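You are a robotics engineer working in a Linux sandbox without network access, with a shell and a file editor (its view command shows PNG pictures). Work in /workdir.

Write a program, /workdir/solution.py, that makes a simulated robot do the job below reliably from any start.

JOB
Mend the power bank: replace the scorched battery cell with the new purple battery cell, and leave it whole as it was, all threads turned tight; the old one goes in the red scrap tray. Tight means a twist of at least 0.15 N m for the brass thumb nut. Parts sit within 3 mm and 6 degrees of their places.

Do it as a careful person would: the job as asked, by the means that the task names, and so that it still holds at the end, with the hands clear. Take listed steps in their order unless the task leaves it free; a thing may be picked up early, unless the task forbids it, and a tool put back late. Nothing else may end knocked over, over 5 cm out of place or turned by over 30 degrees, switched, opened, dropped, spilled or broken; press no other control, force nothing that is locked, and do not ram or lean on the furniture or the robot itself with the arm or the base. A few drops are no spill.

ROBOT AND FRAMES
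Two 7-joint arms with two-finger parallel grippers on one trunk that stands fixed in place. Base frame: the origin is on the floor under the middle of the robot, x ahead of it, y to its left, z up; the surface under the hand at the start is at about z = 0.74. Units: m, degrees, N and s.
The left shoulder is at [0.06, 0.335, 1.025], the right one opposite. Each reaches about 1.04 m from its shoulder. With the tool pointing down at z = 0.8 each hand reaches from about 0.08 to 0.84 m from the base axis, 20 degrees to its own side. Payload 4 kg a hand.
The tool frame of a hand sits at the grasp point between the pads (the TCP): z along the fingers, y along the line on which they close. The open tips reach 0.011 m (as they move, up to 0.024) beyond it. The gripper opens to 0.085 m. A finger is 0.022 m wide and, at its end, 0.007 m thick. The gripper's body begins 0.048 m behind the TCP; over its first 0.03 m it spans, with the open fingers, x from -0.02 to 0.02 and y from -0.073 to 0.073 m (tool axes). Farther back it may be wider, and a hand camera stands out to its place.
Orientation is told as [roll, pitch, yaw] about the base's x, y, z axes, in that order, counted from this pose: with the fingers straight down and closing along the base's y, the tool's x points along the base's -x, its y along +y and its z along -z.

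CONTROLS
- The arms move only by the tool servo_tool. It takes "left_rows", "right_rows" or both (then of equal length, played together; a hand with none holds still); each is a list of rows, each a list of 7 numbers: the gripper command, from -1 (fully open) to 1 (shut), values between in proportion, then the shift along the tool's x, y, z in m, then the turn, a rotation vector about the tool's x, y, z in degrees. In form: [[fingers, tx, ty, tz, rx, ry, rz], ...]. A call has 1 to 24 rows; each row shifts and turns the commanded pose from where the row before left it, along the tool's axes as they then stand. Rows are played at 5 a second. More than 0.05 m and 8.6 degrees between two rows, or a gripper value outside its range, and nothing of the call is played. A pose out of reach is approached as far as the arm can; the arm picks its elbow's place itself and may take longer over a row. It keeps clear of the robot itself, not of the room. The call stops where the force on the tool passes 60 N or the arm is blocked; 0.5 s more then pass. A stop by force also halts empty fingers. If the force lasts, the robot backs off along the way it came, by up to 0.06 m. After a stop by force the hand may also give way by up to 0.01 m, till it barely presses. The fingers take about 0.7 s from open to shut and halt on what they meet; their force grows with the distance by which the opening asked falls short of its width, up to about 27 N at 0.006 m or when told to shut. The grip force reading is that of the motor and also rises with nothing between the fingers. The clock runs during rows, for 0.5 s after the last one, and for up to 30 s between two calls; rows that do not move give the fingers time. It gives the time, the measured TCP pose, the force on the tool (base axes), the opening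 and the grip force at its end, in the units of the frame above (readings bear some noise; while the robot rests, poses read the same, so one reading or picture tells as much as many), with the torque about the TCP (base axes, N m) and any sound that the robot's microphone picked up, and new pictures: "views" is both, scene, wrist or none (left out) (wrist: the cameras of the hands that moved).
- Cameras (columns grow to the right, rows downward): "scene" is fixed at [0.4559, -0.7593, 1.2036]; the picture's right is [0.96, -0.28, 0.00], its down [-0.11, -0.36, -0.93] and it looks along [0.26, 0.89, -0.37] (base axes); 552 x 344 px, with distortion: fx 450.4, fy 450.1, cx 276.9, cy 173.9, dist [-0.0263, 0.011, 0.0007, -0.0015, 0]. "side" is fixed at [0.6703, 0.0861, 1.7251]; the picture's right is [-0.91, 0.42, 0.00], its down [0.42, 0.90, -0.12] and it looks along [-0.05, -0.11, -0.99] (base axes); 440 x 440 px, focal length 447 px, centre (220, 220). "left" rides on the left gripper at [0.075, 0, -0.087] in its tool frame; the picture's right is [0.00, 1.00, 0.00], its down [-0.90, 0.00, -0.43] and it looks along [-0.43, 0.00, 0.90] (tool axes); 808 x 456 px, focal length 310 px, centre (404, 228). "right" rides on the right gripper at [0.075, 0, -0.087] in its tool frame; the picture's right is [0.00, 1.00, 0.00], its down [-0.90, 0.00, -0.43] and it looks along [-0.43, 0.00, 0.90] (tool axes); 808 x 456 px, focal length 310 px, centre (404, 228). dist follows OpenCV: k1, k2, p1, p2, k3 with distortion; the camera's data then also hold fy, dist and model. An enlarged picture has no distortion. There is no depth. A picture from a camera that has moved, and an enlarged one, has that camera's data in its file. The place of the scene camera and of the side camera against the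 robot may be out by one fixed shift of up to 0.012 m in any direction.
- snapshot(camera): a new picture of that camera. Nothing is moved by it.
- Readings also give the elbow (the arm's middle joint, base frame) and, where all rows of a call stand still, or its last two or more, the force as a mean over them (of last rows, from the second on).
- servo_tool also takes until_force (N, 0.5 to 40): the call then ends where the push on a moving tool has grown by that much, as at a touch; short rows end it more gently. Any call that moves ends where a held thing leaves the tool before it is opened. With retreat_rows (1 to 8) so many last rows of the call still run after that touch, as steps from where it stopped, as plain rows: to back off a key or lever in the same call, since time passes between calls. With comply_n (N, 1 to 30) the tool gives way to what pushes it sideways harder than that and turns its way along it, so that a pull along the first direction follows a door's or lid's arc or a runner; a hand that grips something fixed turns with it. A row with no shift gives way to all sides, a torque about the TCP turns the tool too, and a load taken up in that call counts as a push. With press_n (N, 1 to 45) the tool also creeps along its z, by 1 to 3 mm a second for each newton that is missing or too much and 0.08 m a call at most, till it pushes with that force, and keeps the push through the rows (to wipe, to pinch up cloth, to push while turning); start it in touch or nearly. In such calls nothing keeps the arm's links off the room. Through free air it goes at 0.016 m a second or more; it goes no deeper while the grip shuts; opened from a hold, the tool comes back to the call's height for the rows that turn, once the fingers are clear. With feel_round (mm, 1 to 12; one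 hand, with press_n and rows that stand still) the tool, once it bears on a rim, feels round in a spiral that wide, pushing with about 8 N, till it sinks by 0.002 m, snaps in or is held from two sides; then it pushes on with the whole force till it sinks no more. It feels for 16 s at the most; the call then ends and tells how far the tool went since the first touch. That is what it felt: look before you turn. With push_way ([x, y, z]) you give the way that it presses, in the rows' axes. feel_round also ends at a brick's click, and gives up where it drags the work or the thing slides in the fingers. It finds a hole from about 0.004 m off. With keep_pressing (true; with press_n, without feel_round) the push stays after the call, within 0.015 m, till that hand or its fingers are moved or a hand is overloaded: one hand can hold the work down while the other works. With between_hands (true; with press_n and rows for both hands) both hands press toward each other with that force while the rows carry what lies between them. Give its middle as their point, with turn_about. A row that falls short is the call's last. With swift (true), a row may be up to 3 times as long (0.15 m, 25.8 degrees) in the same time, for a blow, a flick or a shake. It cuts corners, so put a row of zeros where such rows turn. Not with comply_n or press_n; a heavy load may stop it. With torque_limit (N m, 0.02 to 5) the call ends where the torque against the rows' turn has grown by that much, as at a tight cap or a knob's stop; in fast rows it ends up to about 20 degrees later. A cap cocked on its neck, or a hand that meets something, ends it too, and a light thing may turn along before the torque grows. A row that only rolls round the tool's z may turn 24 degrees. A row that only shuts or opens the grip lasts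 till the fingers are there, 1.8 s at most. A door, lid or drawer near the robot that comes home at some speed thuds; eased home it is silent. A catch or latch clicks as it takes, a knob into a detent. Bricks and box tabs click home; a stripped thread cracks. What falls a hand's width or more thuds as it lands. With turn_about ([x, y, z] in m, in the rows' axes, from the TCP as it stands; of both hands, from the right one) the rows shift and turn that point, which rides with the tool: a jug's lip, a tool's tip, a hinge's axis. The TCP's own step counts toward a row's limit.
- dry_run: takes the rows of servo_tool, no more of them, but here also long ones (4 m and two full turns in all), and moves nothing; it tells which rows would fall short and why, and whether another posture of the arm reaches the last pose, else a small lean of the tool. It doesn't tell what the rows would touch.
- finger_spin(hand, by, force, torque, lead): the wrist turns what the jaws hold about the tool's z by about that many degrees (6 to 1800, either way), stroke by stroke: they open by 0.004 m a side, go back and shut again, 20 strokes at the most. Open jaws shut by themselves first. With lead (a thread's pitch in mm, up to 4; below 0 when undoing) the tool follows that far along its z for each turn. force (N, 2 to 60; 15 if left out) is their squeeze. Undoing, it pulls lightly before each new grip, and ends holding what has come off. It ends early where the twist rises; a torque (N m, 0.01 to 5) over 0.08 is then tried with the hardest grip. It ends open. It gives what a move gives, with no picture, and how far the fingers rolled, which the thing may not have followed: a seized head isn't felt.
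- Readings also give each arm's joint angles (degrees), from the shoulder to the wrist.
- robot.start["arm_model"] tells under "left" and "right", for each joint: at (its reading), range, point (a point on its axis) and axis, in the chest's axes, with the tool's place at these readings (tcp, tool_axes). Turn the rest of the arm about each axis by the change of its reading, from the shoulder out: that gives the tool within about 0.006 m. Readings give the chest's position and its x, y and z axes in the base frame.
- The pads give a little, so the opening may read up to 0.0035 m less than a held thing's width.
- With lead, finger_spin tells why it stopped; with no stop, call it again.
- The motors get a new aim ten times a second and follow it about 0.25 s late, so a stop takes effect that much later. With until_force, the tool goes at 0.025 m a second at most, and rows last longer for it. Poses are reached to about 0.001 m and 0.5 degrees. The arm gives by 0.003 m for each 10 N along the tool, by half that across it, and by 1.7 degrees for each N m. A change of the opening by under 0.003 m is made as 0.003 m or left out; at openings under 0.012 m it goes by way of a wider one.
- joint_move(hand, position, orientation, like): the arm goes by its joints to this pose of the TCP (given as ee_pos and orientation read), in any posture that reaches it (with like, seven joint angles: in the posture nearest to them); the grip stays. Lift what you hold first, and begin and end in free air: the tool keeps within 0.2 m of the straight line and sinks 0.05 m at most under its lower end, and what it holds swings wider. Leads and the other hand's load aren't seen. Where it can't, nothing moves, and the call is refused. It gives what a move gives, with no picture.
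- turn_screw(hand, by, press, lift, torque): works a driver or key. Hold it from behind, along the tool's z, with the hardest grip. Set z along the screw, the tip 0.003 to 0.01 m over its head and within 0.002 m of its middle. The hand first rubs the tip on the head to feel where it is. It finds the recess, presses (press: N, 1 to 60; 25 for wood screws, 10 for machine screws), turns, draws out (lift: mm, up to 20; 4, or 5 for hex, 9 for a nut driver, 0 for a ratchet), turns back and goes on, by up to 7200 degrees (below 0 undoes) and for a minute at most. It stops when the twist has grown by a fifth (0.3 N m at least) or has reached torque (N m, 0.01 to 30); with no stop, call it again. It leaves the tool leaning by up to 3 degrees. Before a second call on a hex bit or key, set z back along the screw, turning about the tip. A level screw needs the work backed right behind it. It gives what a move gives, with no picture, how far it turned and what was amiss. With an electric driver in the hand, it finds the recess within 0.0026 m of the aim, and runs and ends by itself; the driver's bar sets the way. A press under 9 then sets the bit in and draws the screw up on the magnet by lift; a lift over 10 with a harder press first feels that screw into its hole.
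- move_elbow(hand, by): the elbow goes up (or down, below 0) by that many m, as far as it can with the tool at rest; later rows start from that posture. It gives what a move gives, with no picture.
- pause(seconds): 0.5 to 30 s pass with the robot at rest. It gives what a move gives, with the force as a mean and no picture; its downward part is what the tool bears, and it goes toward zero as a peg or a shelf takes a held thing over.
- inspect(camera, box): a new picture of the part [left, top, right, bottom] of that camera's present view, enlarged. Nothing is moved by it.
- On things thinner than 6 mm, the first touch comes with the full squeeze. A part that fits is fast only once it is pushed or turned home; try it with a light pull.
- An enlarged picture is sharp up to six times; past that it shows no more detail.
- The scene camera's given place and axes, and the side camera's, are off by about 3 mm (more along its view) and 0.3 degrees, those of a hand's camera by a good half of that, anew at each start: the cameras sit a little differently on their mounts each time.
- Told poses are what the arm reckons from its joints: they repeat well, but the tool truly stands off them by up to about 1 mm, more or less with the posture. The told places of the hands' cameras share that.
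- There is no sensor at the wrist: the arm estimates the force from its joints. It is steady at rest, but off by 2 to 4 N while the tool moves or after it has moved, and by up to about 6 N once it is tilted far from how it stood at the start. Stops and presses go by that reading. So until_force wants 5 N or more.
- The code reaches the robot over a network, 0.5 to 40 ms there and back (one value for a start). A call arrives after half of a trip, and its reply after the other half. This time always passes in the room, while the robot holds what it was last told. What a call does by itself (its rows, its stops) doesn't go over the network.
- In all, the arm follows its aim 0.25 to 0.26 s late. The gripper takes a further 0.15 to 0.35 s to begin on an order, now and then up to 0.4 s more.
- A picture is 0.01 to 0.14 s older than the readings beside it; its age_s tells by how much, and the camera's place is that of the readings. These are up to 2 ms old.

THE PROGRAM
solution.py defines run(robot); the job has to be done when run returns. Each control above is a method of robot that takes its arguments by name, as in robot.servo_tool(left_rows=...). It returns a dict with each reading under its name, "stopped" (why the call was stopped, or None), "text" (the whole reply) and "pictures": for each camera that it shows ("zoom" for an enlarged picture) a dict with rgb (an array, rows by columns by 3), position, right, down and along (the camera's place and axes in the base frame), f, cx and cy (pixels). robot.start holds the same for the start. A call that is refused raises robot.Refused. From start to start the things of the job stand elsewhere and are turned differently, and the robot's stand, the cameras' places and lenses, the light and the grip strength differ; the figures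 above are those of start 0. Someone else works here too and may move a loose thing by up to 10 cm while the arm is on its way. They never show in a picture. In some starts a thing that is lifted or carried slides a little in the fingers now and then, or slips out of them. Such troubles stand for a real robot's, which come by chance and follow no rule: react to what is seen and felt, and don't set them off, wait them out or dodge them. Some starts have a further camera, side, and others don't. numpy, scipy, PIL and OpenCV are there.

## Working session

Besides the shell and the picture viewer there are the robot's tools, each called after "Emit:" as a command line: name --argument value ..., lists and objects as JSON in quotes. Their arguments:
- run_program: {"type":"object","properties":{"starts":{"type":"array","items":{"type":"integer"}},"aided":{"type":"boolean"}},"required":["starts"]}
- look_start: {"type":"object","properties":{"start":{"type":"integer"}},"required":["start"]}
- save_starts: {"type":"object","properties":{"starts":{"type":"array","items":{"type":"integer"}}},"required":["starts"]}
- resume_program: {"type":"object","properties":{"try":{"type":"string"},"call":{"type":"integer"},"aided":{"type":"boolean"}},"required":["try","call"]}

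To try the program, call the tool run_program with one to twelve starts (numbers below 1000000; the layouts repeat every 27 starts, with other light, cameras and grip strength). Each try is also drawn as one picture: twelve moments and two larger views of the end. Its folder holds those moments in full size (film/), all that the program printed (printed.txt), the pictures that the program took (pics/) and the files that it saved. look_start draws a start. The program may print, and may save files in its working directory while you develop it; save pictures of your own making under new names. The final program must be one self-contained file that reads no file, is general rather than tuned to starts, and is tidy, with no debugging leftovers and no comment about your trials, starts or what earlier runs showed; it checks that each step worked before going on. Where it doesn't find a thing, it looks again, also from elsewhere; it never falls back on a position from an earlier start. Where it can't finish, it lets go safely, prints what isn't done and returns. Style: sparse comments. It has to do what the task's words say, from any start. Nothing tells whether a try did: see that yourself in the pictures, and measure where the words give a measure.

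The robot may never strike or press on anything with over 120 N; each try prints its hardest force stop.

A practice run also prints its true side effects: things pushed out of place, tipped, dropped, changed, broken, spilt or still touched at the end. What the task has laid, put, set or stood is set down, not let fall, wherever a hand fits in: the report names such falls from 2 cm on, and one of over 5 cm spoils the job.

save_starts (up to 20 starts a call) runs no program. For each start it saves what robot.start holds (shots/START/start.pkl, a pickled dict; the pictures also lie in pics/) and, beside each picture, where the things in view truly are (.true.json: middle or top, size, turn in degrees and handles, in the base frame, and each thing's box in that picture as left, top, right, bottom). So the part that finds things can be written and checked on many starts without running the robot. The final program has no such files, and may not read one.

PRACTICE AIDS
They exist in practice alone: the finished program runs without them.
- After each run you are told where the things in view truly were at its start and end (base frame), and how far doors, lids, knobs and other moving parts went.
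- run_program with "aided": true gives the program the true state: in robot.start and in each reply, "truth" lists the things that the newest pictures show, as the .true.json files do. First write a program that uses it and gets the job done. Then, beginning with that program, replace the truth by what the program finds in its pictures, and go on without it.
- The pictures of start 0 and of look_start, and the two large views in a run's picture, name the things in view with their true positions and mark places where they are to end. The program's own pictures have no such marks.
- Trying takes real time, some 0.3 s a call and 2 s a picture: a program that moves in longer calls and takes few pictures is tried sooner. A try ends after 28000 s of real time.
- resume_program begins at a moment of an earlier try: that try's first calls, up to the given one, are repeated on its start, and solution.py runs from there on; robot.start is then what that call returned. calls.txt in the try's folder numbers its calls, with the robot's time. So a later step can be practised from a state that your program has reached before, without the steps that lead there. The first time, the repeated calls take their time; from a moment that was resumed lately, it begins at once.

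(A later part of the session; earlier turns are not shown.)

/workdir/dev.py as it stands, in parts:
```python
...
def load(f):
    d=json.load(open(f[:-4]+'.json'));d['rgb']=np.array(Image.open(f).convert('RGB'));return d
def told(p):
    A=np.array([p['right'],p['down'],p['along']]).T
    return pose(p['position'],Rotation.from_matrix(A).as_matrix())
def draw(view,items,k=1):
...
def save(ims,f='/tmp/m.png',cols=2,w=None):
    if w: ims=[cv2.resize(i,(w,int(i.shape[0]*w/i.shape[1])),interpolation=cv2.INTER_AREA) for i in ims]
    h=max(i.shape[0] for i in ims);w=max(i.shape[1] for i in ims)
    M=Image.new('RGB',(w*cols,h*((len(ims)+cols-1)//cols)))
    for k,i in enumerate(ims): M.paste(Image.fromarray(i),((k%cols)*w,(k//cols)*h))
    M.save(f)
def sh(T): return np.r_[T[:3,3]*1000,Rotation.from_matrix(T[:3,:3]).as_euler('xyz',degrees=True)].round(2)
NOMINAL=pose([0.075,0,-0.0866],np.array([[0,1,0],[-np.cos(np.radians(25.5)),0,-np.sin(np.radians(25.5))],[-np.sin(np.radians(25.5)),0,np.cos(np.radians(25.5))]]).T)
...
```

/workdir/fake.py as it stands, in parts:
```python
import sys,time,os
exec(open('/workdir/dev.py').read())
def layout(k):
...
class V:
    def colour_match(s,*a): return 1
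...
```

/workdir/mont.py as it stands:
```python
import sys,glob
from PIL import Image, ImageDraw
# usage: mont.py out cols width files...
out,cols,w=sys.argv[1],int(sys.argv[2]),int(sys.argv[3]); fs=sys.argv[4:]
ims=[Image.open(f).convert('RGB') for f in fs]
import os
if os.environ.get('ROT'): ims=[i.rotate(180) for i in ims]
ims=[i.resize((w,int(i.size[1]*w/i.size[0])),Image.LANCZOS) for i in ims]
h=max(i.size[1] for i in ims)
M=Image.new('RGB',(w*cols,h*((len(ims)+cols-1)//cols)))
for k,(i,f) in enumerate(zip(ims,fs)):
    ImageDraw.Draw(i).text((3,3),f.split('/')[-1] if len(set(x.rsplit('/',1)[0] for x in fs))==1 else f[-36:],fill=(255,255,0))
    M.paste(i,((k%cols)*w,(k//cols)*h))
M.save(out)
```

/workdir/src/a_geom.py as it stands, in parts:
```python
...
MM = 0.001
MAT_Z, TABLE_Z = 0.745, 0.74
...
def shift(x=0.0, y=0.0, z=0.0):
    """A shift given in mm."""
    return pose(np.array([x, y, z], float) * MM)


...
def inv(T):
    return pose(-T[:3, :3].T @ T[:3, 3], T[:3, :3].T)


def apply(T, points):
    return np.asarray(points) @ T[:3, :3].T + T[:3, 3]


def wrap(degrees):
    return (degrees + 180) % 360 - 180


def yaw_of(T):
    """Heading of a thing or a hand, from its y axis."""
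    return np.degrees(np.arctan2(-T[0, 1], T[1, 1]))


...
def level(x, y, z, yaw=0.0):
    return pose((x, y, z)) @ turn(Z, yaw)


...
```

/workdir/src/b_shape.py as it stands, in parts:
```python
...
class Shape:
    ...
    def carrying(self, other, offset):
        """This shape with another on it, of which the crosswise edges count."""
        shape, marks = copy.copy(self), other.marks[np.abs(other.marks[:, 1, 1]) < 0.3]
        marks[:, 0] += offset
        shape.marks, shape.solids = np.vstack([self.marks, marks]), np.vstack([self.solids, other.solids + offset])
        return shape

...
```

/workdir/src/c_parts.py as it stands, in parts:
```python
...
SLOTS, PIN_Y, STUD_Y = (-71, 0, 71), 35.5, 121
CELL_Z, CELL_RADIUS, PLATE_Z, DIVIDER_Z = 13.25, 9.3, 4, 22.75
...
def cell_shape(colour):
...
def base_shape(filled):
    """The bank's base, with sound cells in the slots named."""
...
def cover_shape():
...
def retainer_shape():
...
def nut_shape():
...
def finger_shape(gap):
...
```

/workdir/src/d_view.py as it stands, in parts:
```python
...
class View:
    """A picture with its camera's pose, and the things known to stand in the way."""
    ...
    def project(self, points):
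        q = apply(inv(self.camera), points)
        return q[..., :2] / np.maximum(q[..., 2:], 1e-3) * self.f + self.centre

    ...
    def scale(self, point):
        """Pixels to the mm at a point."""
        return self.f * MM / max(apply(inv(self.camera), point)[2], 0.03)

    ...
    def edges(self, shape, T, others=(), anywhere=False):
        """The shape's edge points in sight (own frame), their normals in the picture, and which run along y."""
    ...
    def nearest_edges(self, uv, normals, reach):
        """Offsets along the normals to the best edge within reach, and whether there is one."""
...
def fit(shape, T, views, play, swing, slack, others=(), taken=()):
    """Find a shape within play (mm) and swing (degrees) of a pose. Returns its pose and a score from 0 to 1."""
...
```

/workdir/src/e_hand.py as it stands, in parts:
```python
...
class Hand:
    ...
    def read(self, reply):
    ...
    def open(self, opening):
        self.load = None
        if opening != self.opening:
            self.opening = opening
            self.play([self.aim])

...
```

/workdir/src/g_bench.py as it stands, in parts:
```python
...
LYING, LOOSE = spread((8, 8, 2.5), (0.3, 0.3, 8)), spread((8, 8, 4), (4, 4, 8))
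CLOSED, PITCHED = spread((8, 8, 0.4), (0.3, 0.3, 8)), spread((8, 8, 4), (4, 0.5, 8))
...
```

View /tmp/m.png

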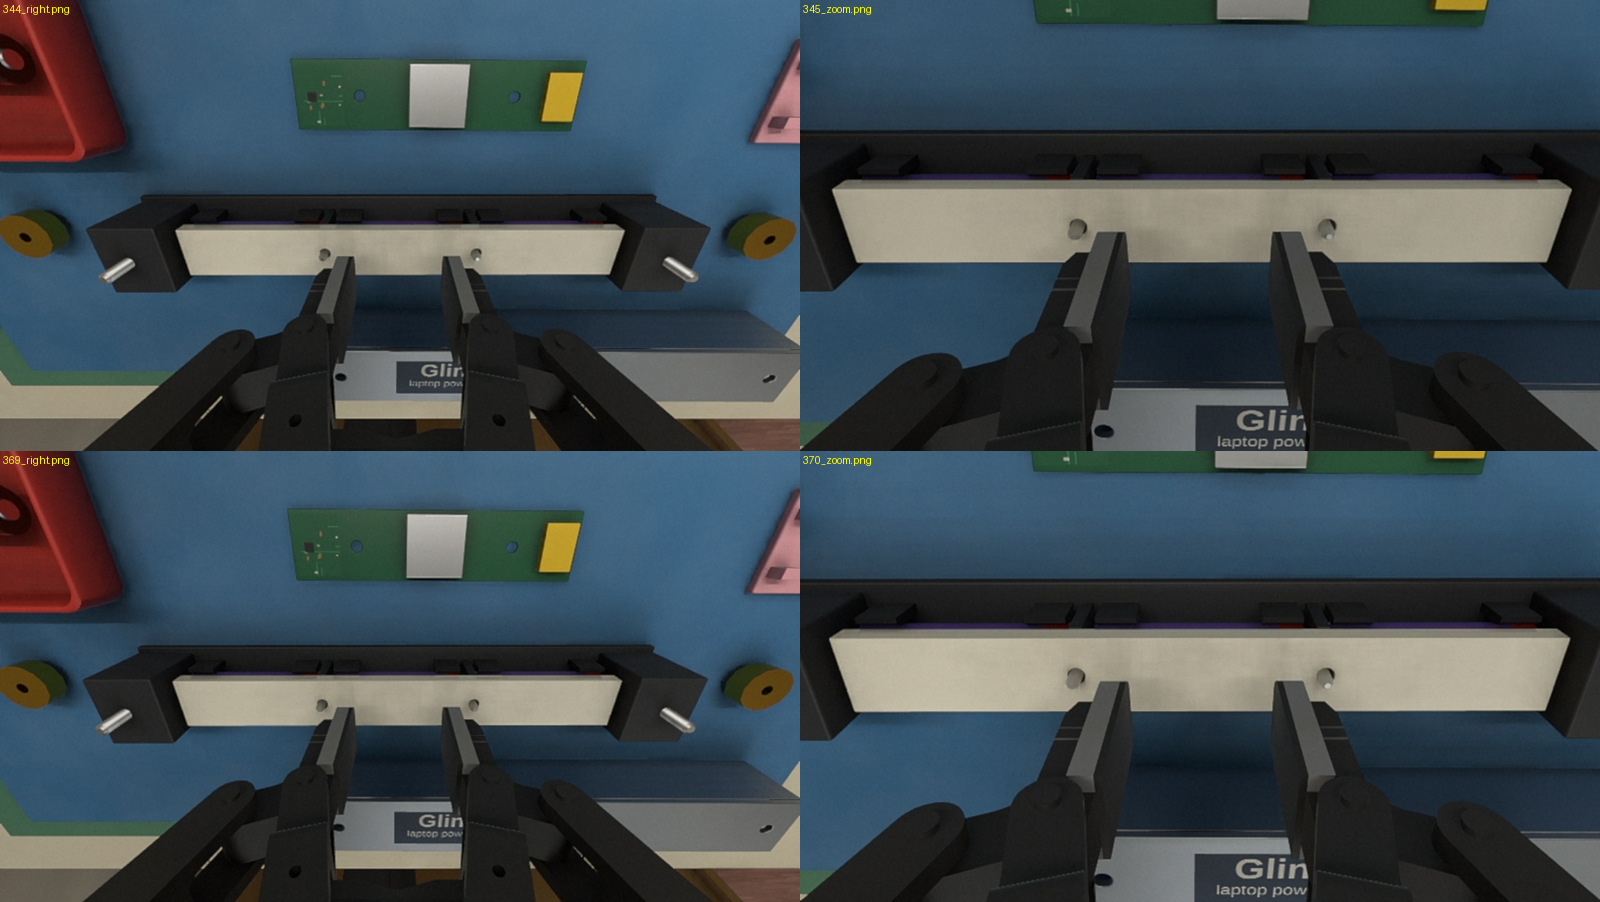

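```bash
cd /workdir && cat > /tmp/a.py <<'E'
exec(open('/workdir/dev.py').read())
ims=[]
for a,b in (('344_right','345_zoom'),('353_right','354_zoom'),('361_right','362_zoom'),('369_right','370_zoom'),('377_right','378_zoom')):
    ps=[load(f'runs/029_start139/pics/{n}.png') for n in (a,b)]
    cam=told(ps[0]);hand=cam@inv(NOMINAL)
    V=[View(p,cam,[(finger_shape(37),hand)]) for p in ps]
    shape=base_shape(SLOTS).carrying(retainer_shape(),np.array([0,0,DIVIDER_Z])*MM)
    g=level(hand[0,3],hand[1,3],MAT_Z,wrap(yaw_of(hand)+180) if abs(wrap(yaw_of(hand)))>90 else yaw_of(hand))
    O=[(cell_shape('purple'),g@shift(z=CELL_Z))]
    T,s=fit(shape,g,V,9,4,LYING,others=O)
    out=[]
    for v in V:
        p,n,L=v.edges(shape,T,O);sc=v.scale(apply(T,p).mean(0))
        o,f=v.nearest_edges(v.project(apply(T,p)),n,max(1.5,.5*sc));out.append((f[L].sum(),L.sum(),f[~L].sum(),(~L).sum(),round(v.grain,2)))
    print(a,round(s,2),sh(T),sh(inv(g)@T),out,V[0].colour_match(shape,T,O))
    if a[:3] in('344','369'): ims+=[draw(v,[(shape,T)],900/v.size[0]) for v in V]
save(ims)
E
python /tmp/a.py
```

```text
344_right 0.65 [654.13 -39.61 745.     0.22   0.4    0.42] [ 0.37 -0.18  0.    0.22  0.4  -0.12] [(np.int64(150), np.int64(158), np.int64(119), np.int64(153), 0.58), (np.int64(148), np.int64(148), np.int64(54), np.int64(110), 0.56)] 1.0
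353_right 0.63 [655.2  -39.75 744.87   0.22  -0.43   0.49] [ 1.19  1.09 -0.13  0.22 -0.43 -0.06] [(np.int64(123), np.int64(127), np.int64(112), np.int64(157), 0.61), (np.int64(81), np.int64(126), np.int64(71), np.int64(113), 0.54)] 1.0
361_right 0.65 [655.37 -39.52 744.64   0.11  -0.82   0.49] [ 1.4   0.26 -0.36  0.11 -0.82 -0.11] [(np.int64(125), np.int64(127), np.int64(118), np.int64(158), 0.58), (np.int64(86), np.int64(125), np.int64(75), np.int64(117), 0.53)] 1.0
369_right 0.66 [655.22 -39.53 744.95   0.21  -0.67   0.48] [ 1.46  0.94 -0.05  0.21 -0.67 -0.07] [(np.int64(123), np.int64(127), np.int64(117), np.int64(158), 0.59), (np.int64(85), np.int64(126), np.int64(76), np.int64(115), 0.53)] 1.0
377_right 0.64 [655.36 -39.32 744.85   0.24  -0.48   0.49] [ 1.18  0.74 -0.15  0.24 -0.48 -0.15] [(np.int64(123), np.int64(127), np.int64(112), np.int64(158), 0.59), (np.int64(88), np.int64(128), np.int64(78), np.int64(118), 0.56)] 1.0
```

View /tmp/m.png

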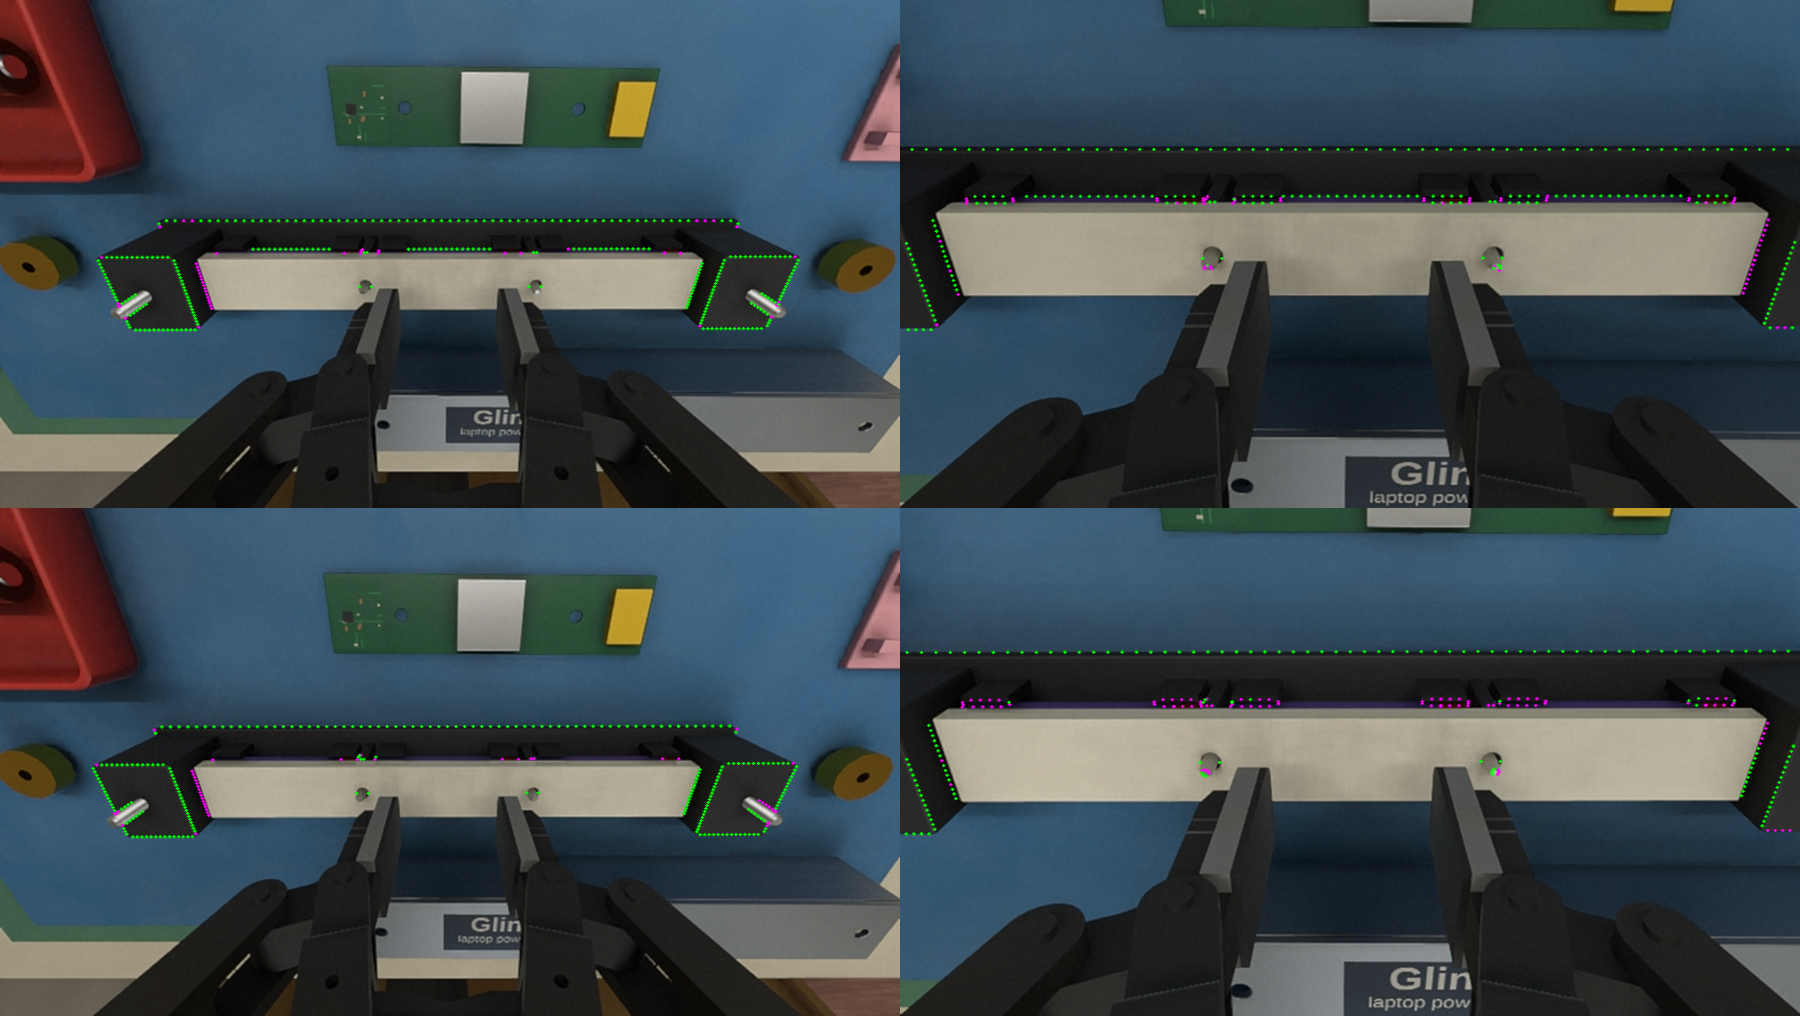

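```bash
cd /workdir && P=runs/029_start126/pics; python mont.py /tmp/m.png 4 470 $P/464_zoom.png $P/483_left.png $P/484_zoom.png $P/496_right.png $P/503_left.png $P/506_right.png $P/513_zoom.png $P/532_left.png $P/545_zoom.png $P/567_left.png $P/569_left.png $P/570_zoom.png $P/584_zoom.png $P/607_left.png $P/609_left.png $P/610_zoom.png $P/617_zoom.png $P/624_zoom.png $P/640_zoom.png $P/780_zoom.png; cat $P/496_right.json
```

```text
{"position": [0.5541, -0.1129, 0.9211], "right": [-1.0, -0.0071, -0.0012], "down": [-0.0067, 0.8597, 0.5108], "along": [-0.0027, 0.5108, -0.8597], "f": 310.3, "cx": 404.0, "cy": 228.0, "age_s": 0.029}
```

View /tmp/m.png

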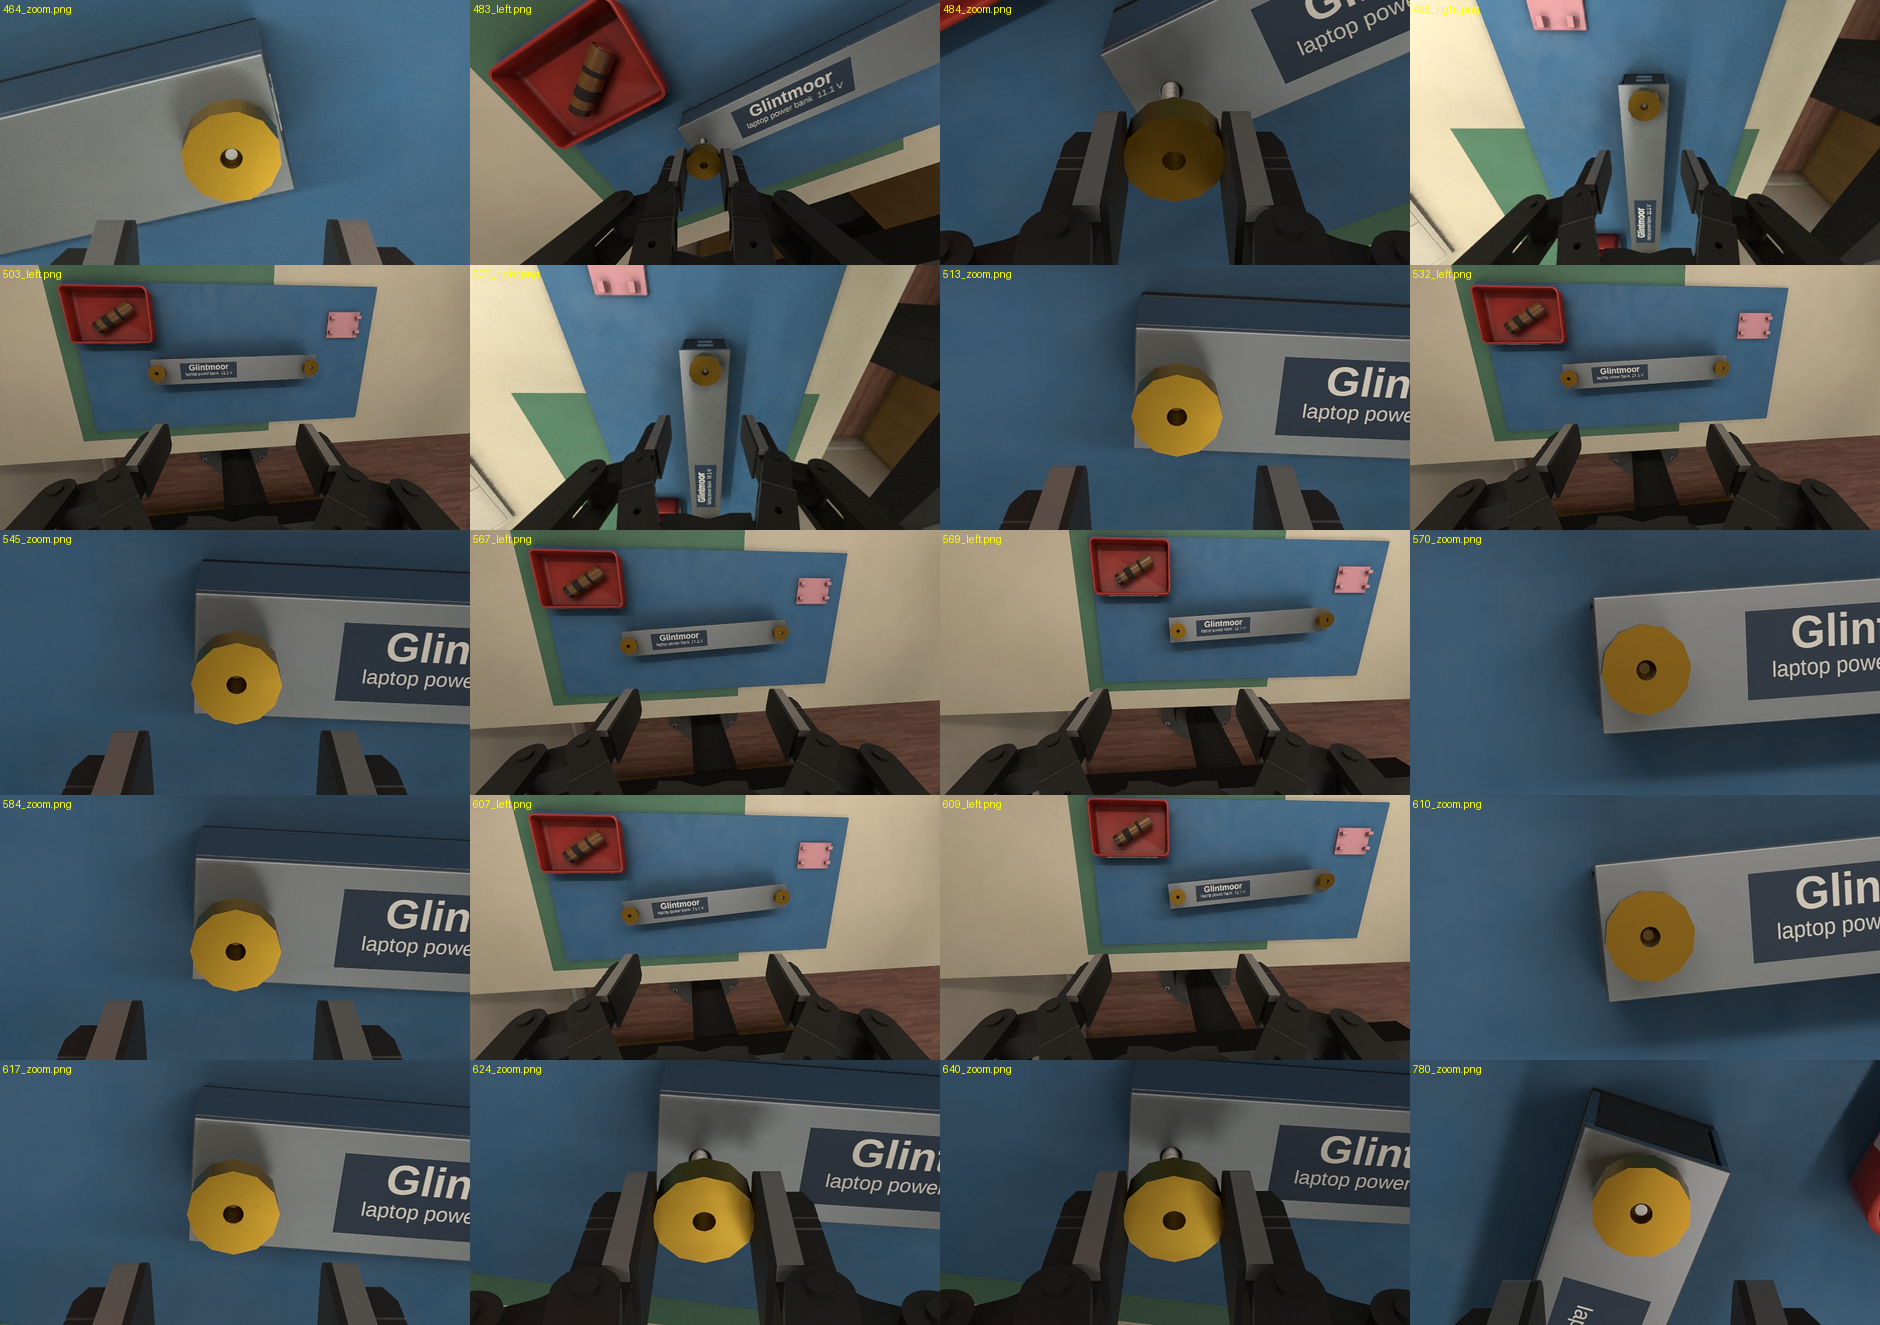

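```bash
cd /workdir && grep -l "does not reach" runs/*/log.txt; grep -B14 -m1 "does not reach" runs/028_start134/log.txt | sed -E 's/ +/ /g' | cut -c1-220; grep -n finger_spin runs/029_start144/calls.txt | tr '\n' ';'; grep -E 'snapshot|inspect' runs/029_start144/calls.txt | tail -32 | tr '\n' ';'; ls runs/029_start144/pics | grep png | tail -32 | tr '\n' ' '
```

```text
runs/028_start134/log.txt
[ 698 1161.6] L servo_ 9 [438.3 400. 988.2] [0.2, 0.3, -179.8] F [-0.8, -0.6, 0.0] gap 85.3 q7 34.8 
[ 699 1165.1] R servo_ 14 [ 553. -130.2 836.7] [0.3, -5.2, 90.7] F [1.5, -0.7, -1.4] gap 51.3 q7 -87.5 
[ 700 1165.1] fit#104 cover pic [90] play 9 score 0.63 [553.56 -39.32 749.55 0.37 0. 0.5 ] moved [0.72 1.12 0.55 0.37 0. 0.05] 0.2s
[ 701 1166.5] R servo_ 3 [ 553.9 -127. 812. ] [0.3, -5.2, 90.7] F [0.3, -2.4, -1.0] gap 51.3 q7 -86.6 
[ 702 1167.4] R servo_ 2 [ 554.1 -127.1 812.2] [0.3, -5.2, 90.7] F [0.2, -2.5, -1.0] gap 51.3 q7 -86.6 
[ 703 1169.6] R servo_ 8 {'until_force': 6} [ 553.9 -125.3 786.9] [0.3, -5.2, 90.7] F [-0.9, -0.2, 0.5] gap 51.3 q7 -85.6 
[ 704 1171.2] R servo_ 1 [ 554.4 -125.8 786.6] [0.3, -5.2, 90.7] F [-0.7, -0.8, -1.2] gap 40.0 q7 -85.5 
[ 704 1171.2] >> close_on nut
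[ 704 1171.2] >> choose_grip nut
[ 704 1171.2] grip 7.4 left [ 0. -0. 26.88 180. 0. -0. ] 35.4
[ 705 1172.5] L servo_ 1 [438.4 399.7 988.4] [-0.1, 0.0, -179.8] F [-0.6, -1.3, 0.8] gap 35.1 q7 34.5 
[ 706 1175.8] L servo_ 10 [552.4 82.4 869.4] [0.0, 0.2, -179.2] F [1.1, -1.7, -0.1] gap 34.8 q7 2.2 
[ 707 1175.8] fit#105 nut pic [91] play 9 score 1.00 [552.94 80.62 783.62 -0.09 0.1 -6.68] moved [ 0.44 -1.08 -0.38 -0.09 0.1 -7.19] 0.1s
[ 708 1177.9] L servo_ 3 [552.9 80.8 844.6] [-0.1, 0.3, -179.3] F [0.7, -0.1, 0.6] gap 34.8 q7 2.9 
[ 708 1177.9] !! close_on the left hand does not reach its place
72:72 219.8 s finger_spin;134:134 375.5 s finger_spin;591:591 1127.3 s finger_spin;592:592 1198.5 s finger_spin;593:593 1269.2 s finger_spin;594:594 1288.5 s finger_spin;351 682.9 s inspect;358 691.3 s snapshot;359 691.3 s inspect;367 704.5 s snapshot;375 715.9 s inspect;442 837.0 s snapshot;443 837.0 s inspect;449 848.0 s snapshot;450 848.1 s inspect;452 850.3 s inspect;458 857.8 s snapshot;459 857.8 s inspect;471 874.5 s snapshot;477 882.7 s inspect;563 1017.3 s snapshot;564 1017.3 s inspect;570 1028.0 s snapshot;572 1029.6 s snapshot;573 1029.9 s inspect;574 1030.3 s inspect;578 1040.6 s snapshot;584 1050.2 s inspect;604 1308.8 s inspect;607 1312.2 s snapshot;608 1312.2 s inspect;610 1314.4 s inspect;619 1324.6 s snapshot;620 1324.7 s inspect;629 1337.7 s snapshot;635 1345.7 s inspect;726 1484.5 s snapshot;727 1484.5 s inspect;394_zoom.png 401_right.png 402_zoom.png 410_left.png 419_zoom.png 489_right.png 490_zoom.png 496_left.png 497_zoom.png 499_zoom.png 505_left.png 506_zoom.png 518_right.png 525_zoom.png 613_left.png 614_zoom.png 621_left.png 623_left.png 624_zoom.png 625_zoom.png 629_right.png 635_zoom.png 658_zoom.png 661_left.png 662_zoom.png 664_zoom.png 673_left.png 674_zoom.png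 684_right.png 690_zoom.png 783_left.png 784_zoom.png 
```

```bash
cd /workdir && P=runs/029_start144/pics; python mont.py /tmp/m.png 3 600 $P/525_zoom.png $P/613_left.png $P/614_zoom.png $P/624_zoom.png $P/625_zoom.png $P/635_zoom.png $P/490_zoom.png $P/783_left.png $P/784_zoom.png; grep -B40 -m1 "does not reach" runs/028_start134/log.txt | head -28| sed -E 's/ +/ /g' | cut -c1-200;  grep -A24 -m1 "does not reach" runs/028_start134/log.txt | sed -E 's/ +/ /g' | cut -c1-200
```

```text
[ 686 1136.8] R servo_ 4 [ 554.4 -124.6 837.3] [0.0, -5.2, 90.6] F [-0.5, -0.5, -1.4] gap 50.5 q7 -89.4 
[ 686 1136.8] >> review
[ 687 1141.2] L servo_ 19 [439.1 399.6 988.5] [-0.1, 0.0, -179.8] F [1.2, -1.5, 0.4] gap 34.8 q7 33.7 
[ 688 1144.6] R servo_ 14 [529.7 -66.5 980.7] [-6.2, 10.1, 179.5] F [-1.5, -0.1, -2.5] gap 50.5 q7 -26.1 
[ 689 1145.9] R servo_ 1 [529.7 -66.6 980.7] [-6.2, 10.1, 179.4] F [-1.4, -0.2, -2.4] gap 85.3 q7 -26.2 
[ 690 1145.9] >> find nut
[ 691 1148.5] R servo_ 10 [ 440.8 -400.2 980.6] [0.0, -0.3, -179.9] F [-0.2, 0.0, -2.0] gap 85.3 q7 14.6 
[ 692 1151.0] L servo_ 9 [516. 102.4 988.1] [5.5, 10.7, -179.3] F [0.4, -0.8, -0.3] gap 34.8 q7 2.3 
[ 693 1152.5] L servo_ 1 [515.9 102.5 988.1] [5.5, 10.7, -179.2] F [0.2, -0.6, -0.4] gap 85.3 q7 2.3 
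[ 694 1152.5] fit#95 nut pic [87] play 270 score 0.55 [550.66 77.45 745.37 -0.02 0.01 -7.85] moved [-1.9 -4.41 0.37 -0.02 0.01 -8.36] 0.4s
[ 694 1152.5] fit#96 nut pic [87] play 20 score 0.57 [550.66 77.49 745.77 -0.03 0.02 -7.75] moved [-0. 0.05 0.39 -0.02 0.01 0.1 ] 0.0s
[ 695 1152.5] fit#97 nut pic [88] play 9 score 0.00 [550.66 77.49 745.77 -0.03 0.02 -7.75] moved [0. 0. 0. 0. 0. 0.] 0.1s
[ 695 1152.5] fit#98 nut pic [87] play 270 score 0.54 [551.9 80.84 783.26 -0.01 0.01 -6.21] moved [-0.63 -1.02 -0.74 -0.01 0.01 -6.71] 0.3s
[ 695 1152.5] fit#99 nut pic [87] play 20 score 0.54 [551.91 80.78 782.27 -0.01 0.02 -7.38] moved [ 0.02 -0.06 -0.98 -0. 0.01 -1.17] 0.0s
[ 696 1152.5] fit#100 nut pic [89] play 9 score 1.00 [552.57 79.83 780.72 -1.38 -0.33 -6.64] moved [ 0.78 -0.85 -1.55 -1.37 -0.36 0.74] 0.1s
[ 696 1152.5] fit#101 cover pic [86] play 9 score 0.94 [552.84 -40.45 749.12 -0.02 0.01 0.45] moved [-0.76 -1.32 0.12 -0.02 0.01 -0.06] 0.2s
[ 696 1152.5] fit#102 tray pic [86] play 9 score 1.00 [638.21 151.7 740.53 0.14 0.13 -0.04] moved [ 0.34 -0.05 -4.47 0.14 0.13 -0.1 ] 0.1s
[ 696 1152.5] fit#103 cradle pic [86] play 9 score 0.98 [ 624.06 -240.97 746.59 -0.03 0. -0.04] moved [ 0.27 -0.18 1.59 -0.03 0. -0.12] 0.1s
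[ 696 1152.5] >> screw_on nut
[ 696 1152.5] >> unscrew nut
[ 696 1152.5] >> plan_places
[ 696 1152.5] spots {'cover': array([625.91, -56.84, 0.13]), 'retainer': array([477.69, 38.82, 0.13]), 'board': array([ 486.11, -145.16, 0.13]), 'nut': array([553.44, 151. , 0.13])} 3.7s
[ 696 1152.5] >> close_on cover
[ 696 1152.5] >> choose_grip cover
[ 696 1152.5] grip 7.5 right [ -0. -85.86 37.69 180. 5. -90. ] 51
[ 697 1159.2] R servo_ 1 [ 440.7 -400.3 980.5] [0.1, -0.3, -179.8] F [-0.5, 0.0, -2.0] gap 51.3 q7 14.5 
[ 698 1161.6] L servo_ 9 [438.3 400. 988.2] [0.2, 0.3, -179.8] F [-0.8, -0.6, 0.0] gap 85.3 q7 34.8 
[ 699 1165.1] R servo_ 14 [ 553. -130.2 836.7] [0.3, -5.2, 90.7] F [1.5, -0.7, -1.4] gap 51.3 q7 -87.5 
[ 708 1177.9] !! close_on the left hand does not reach its place
[ 708 1177.9] !! unscrew the left hand does not reach its place
[ 708 1177.9] !! screw_on the left hand does not reach its place
[ 708 1177.9] >> recover
[ 709 1179.0] R servo_ 1 [ 554.4 -125.9 786.6] [0.3, -5.2, 90.7] F [-0.7, -0.6, -1.2] gap 50.5 q7 -85.6 
[ 710 1180.3] R servo_ 4 [ 554.7 -125. 837.1] [0.2, -5.2, 90.8] F [-1.3, 0.2, -2.5] gap 50.5 q7 -88.1 
[ 710 1180.3] >> review
[ 711 1183.1] L servo_ 11 [438.6 399.2 989.3] [0.0, 0.1, -179.7] F [0.4, -1.5, -0.3] gap 34.8 q7 34.1 
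[ 712 1186.5] R servo_ 14 [530. -66.7 980.8] [-6.1, 10.4, 179.7] F [-0.8, -0.6, -1.3] gap 50.5 q7 -25.1 
[ 713 1187.8] R servo_ 1 [529.9 -66.6 980.1] [-6.1, 10.4, 179.6] F [-0.6, -0.8, -0.4] gap 85.3 q7 -25.1 
[ 714 1187.8] fit#106 cover pic [92] play 9 score 0.94 [552.82 -40.42 749.2 -0.04 0.01 0.41] moved [-0.75 -1.12 0.2 -0.04 0.01 -0.09] 0.2s
[ 714 1187.8] fit#107 tray pic [92] play 9 score 1.00 [638.25 151.87 740.35 0.16 0.16 0.07] moved [ 0.04 0.17 -0.17 0.02 0.03 0.1 ] 0.1s
[ 714 1187.8] fit#108 cradle pic [92] play 9 score 0.98 [ 624.22 -241.08 746.92 -0.05 -0.01 0.11] moved [ 0.16 -0.1 1.92 -0.05 -0.01 0.14] 0.1s
[ 714 1187.8] >> screw_on nut
[ 714 1187.8] >> unscrew nut
[ 714 1187.8] >> plan_places
[ 714 1187.8] spots {'cover': array([625.91, -56.84, 0.13]), 'retainer': array([477.69, 38.82, 0.13]), 'board': array([ 486.11, -145.16, 0.13]), 'nut': array([553.44, 151. , 0.13])} 3.5s
[ 714 1187.8] >> close_on cover
[ 714 1187.8] >> choose_grip cover
[ 714 1187.8] grip 7.5 right [ -0. -85.86 37.69 180. 5. -90. ] 51
[ 715 1193.1] R servo_ 1 [529.9 -66.6 980.1] [-6.1, 10.4, 179.6] F [-0.6, -0.8, -0.3] gap 51.3 q7 -25.1 
[ 716 1196.5] R servo_ 14 [ 553.5 -131.5 835.5] [0.1, -5.1, 90.4] F [0.6, -0.5, 0.2] gap 51.3 q7 -87.5 
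[ 717 1196.5] fit#109 cover pic [93] play 9 score 0.53 [553.69 -39.61 749.07 0.2 -0.02 0.5 ] moved [ 0.88 0.8 0.07 0.2 -0.02 0.09] 0.2s
[ 718 1197.9] R servo_ 3 [ 554.2 -127.7 811.1] [0.1, -5.1, 90.5] F [0.2, -0.5, -0.9] gap 51.3 q7 -86.6 
[ 719 1200.0] R servo_ 8 {'until_force': 6} [ 554.2 -126.3 786.8] [0.1, -5.1, 90.5] F [-1.2, 0.0, -1.2] gap 51.3 q7 -85.6 
```

View /tmp/m.png

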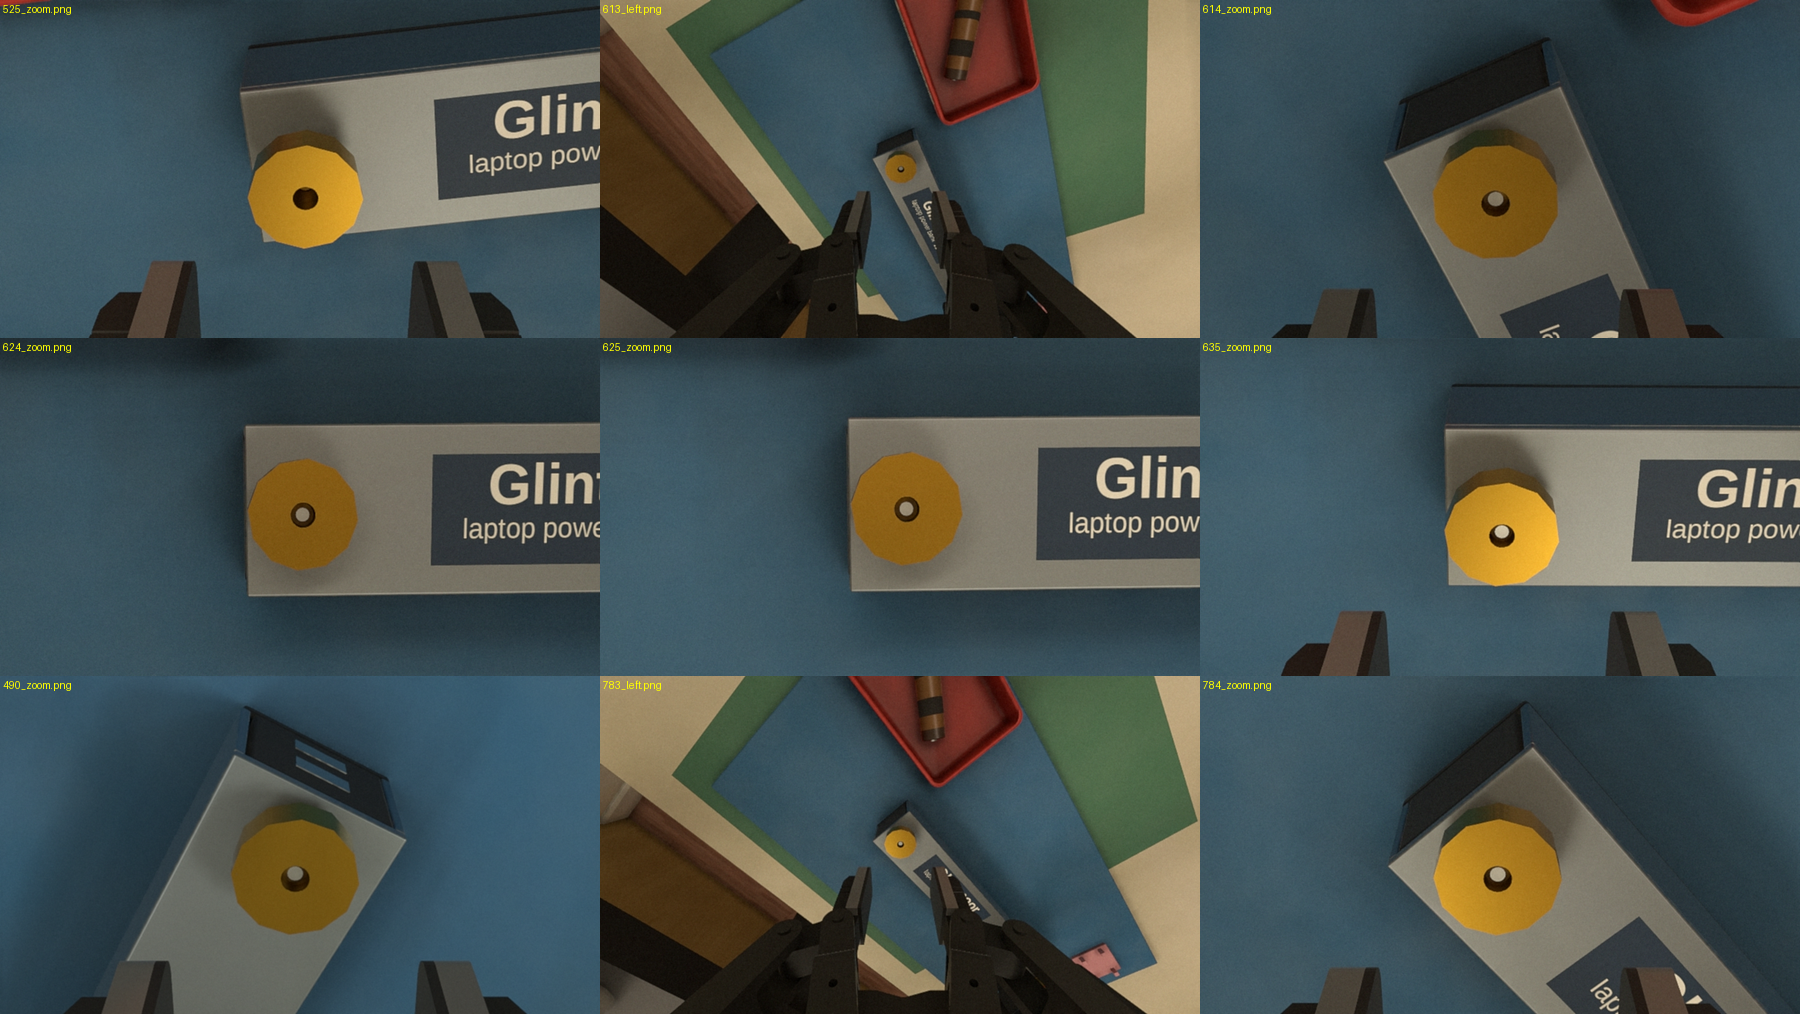

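```bash
cd /workdir && cat > /tmp/a.py <<'E'
exec(open('/workdir/dev.py').read())
ims=[]
for run,a,b,end in (('144','613_left','614_zoom',1),('144','783_left','784_zoom',1),('144','489_right','490_zoom',-1)):
    ps=[load(f'runs/029_start{run}/pics/{n}.png') for n in (a,b)]
    cam=told(ps[0]);hand=cam@inv(NOMINAL);print(sh(hand))
    V=[View(p,cam,[(finger_shape(35),hand)]) for p in ps]
    g=level(hand[0,3],hand[1,3],MAT_Z+.039,0)
    N,s=fit(nut_shape(),g,V[::-1],6,15,LYING);print('nut',round(s,2),sh(N))
    for dx,dy,dyaw in ((0,0,0),(1,0,0),(-1,0,0),(0,1,0),(0,-1,0),(0,0,1),(0,0,-1)):
        c=level(N[0,3]+dx*MM,N[1,3]+dy*MM,MAT_Z+.004,dyaw)@shift(y=-121*end)
        O=[(nut_shape(),N)]
        T,s=fit(cover_shape(),c,V,9,4,CLOSED,others=O)
        out=[]
        for v in V:
            p,n,L=v.edges(cover_shape(),T,O);sc=v.scale(apply(T,p).mean(0))
            o,f=v.nearest_edges(v.project(apply(T,p)),n,max(1.5,.5*sc));out.append(tuple(map(int,(f[L].sum(),L.sum(),f[~L].sum(),(~L).sum()))))
        print(a,round(s,2),sh(T),out,V[0].colour_match(cover_shape(),T,O),sh(inv(T@shift(y=121*end,z=35))@N)[:3])
    ims+=[draw(v,[(cover_shape(),T),(nut_shape(),N)],900/v.size[0]) for v in V]
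save(ims[:4])
E
python /tmp/a.py
```

```text
[ 602.94  231.19  866.41 -179.98   -0.23   66.02]
nut 0.98 [602.26 228.2  776.67   0.01   0.03  -5.87]
613_left 0.49 [604.55 110.33 748.92  -0.06   0.     0.  ] [(53, 53, 23, 43), (12, 12, 25, 43)] None [-2.28 -3.16 -7.13]
613_left 0.49 [604.55 110.33 748.92  -0.06   0.     0.  ] [(53, 53, 23, 43), (12, 12, 25, 43)] None [-2.28 -3.16 -7.13]
613_left 0.49 [604.55 110.33 748.92  -0.06   0.     0.  ] [(53, 53, 23, 43), (12, 12, 25, 43)] None [-2.28 -3.16 -7.13]
613_left 0.49 [604.55 110.33 748.92  -0.06   0.     0.  ] [(53, 53, 23, 43), (12, 12, 25, 43)] None [-2.28 -3.16 -7.13]
613_left 0.49 [604.55 110.33 748.92  -0.06   0.     0.  ] [(53, 53, 23, 43), (12, 12, 25, 43)] None [-2.28 -3.16 -7.13]
613_left 0.49 [604.55 110.33 748.92  -0.06   0.     0.  ] [(53, 53, 23, 43), (12, 12, 25, 43)] None [-2.28 -3.16 -7.13]
613_left 0.49 [604.55 110.33 748.92  -0.06   0.     0.  ] [(53, 53, 23, 43), (12, 12, 25, 43)] None [-2.28 -3.16 -7.13]
[ 601.28  230.46  866.23 -179.78   -0.13   49.81]
nut 0.97 [599.96 228.71 776.83   0.     0.02 -11.47]
783_left 0.56 [604.29 110.08 748.99  -0.06   0.02   0.54] [(22, 33, 25, 43), (13, 17, 25, 43)] 1.0 [-3.22 -2.36 -7.04]
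783_left 0.56 [604.3  110.08 748.99  -0.06   0.02   0.54] [(22, 33, 25, 43), (13, 17, 25, 43)] 1.0 [-3.22 -2.36 -7.04]
783_left 0.56 [604.29 110.08 748.99  -0.06   0.02   0.54] [(22, 33, 25, 43), (13, 17, 25, 43)] 1.0 [-3.22 -2.36 -7.04]
783_left 0.56 [604.29 110.08 748.99  -0.06   0.02   0.54] [(22, 33, 25, 43), (13, 17, 25, 43)] 1.0 [-3.22 -2.36 -7.04]
783_left 0.56 [604.3  110.08 748.99  -0.06   0.02   0.54] [(22, 33, 25, 43), (13, 17, 25, 43)] 1.0 [-3.22 -2.36 -7.04]
783_left 0.56 [604.29 110.08 748.99  -0.06   0.02   0.54] [(22, 33, 25, 43), (13, 17, 25, 43)] 1.0 [-3.22 -2.36 -7.04]
783_left 0.56 [604.24 110.07 748.98  -0.06   0.02   0.52] [(22, 33, 25, 43), (13, 17, 25, 43)] 1.0 [-3.21 -2.36 -7.02]
[ 605.87  -11.69  865.89 -179.96    0.15  -61.95]
nut 0.94 [603.64 -10.21 782.62   0.03  -0.    -7.16]
489_right 0.9 [604.04 110.2  749.     0.     0.     0.34] [(31, 31, 26, 26), (12, 12, 26, 26)] 1.0 [-1.13  0.59 -1.37]
489_right 0.9 [604.04 110.2  749.     0.     0.     0.34] [(31, 31, 26, 26), (12, 12, 26, 26)] 1.0 [-1.13  0.59 -1.37]
489_right 0.9 [604.04 110.2  749.     0.     0.     0.34] [(31, 31, 26, 26), (12, 12, 26, 26)] 1.0 [-1.13  0.59 -1.37]
489_right 0.9 [604.04 110.2  749.     0.     0.     0.34] [(31, 31, 26, 26), (12, 12, 26, 26)] 1.0 [-1.13  0.59 -1.37]
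489_right 0.98 [604.05 109.43 749.     0.     0.     0.34] [(31, 31, 26, 26), (12, 12, 25, 26)] 1.0 [-1.13  1.36 -1.37]
489_right 0.9 [604.04 110.2  749.     0.     0.     0.34] [(31, 31, 26, 26), (12, 12, 26, 26)] 1.0 [-1.13  0.59 -1.37]
489_right 0.9 [604.04 110.2  749.     0.     0.     0.34] [(31, 31, 26, 26), (12, 12, 26, 26)] 1.0 [-1.13  0.59 -1.37]
```

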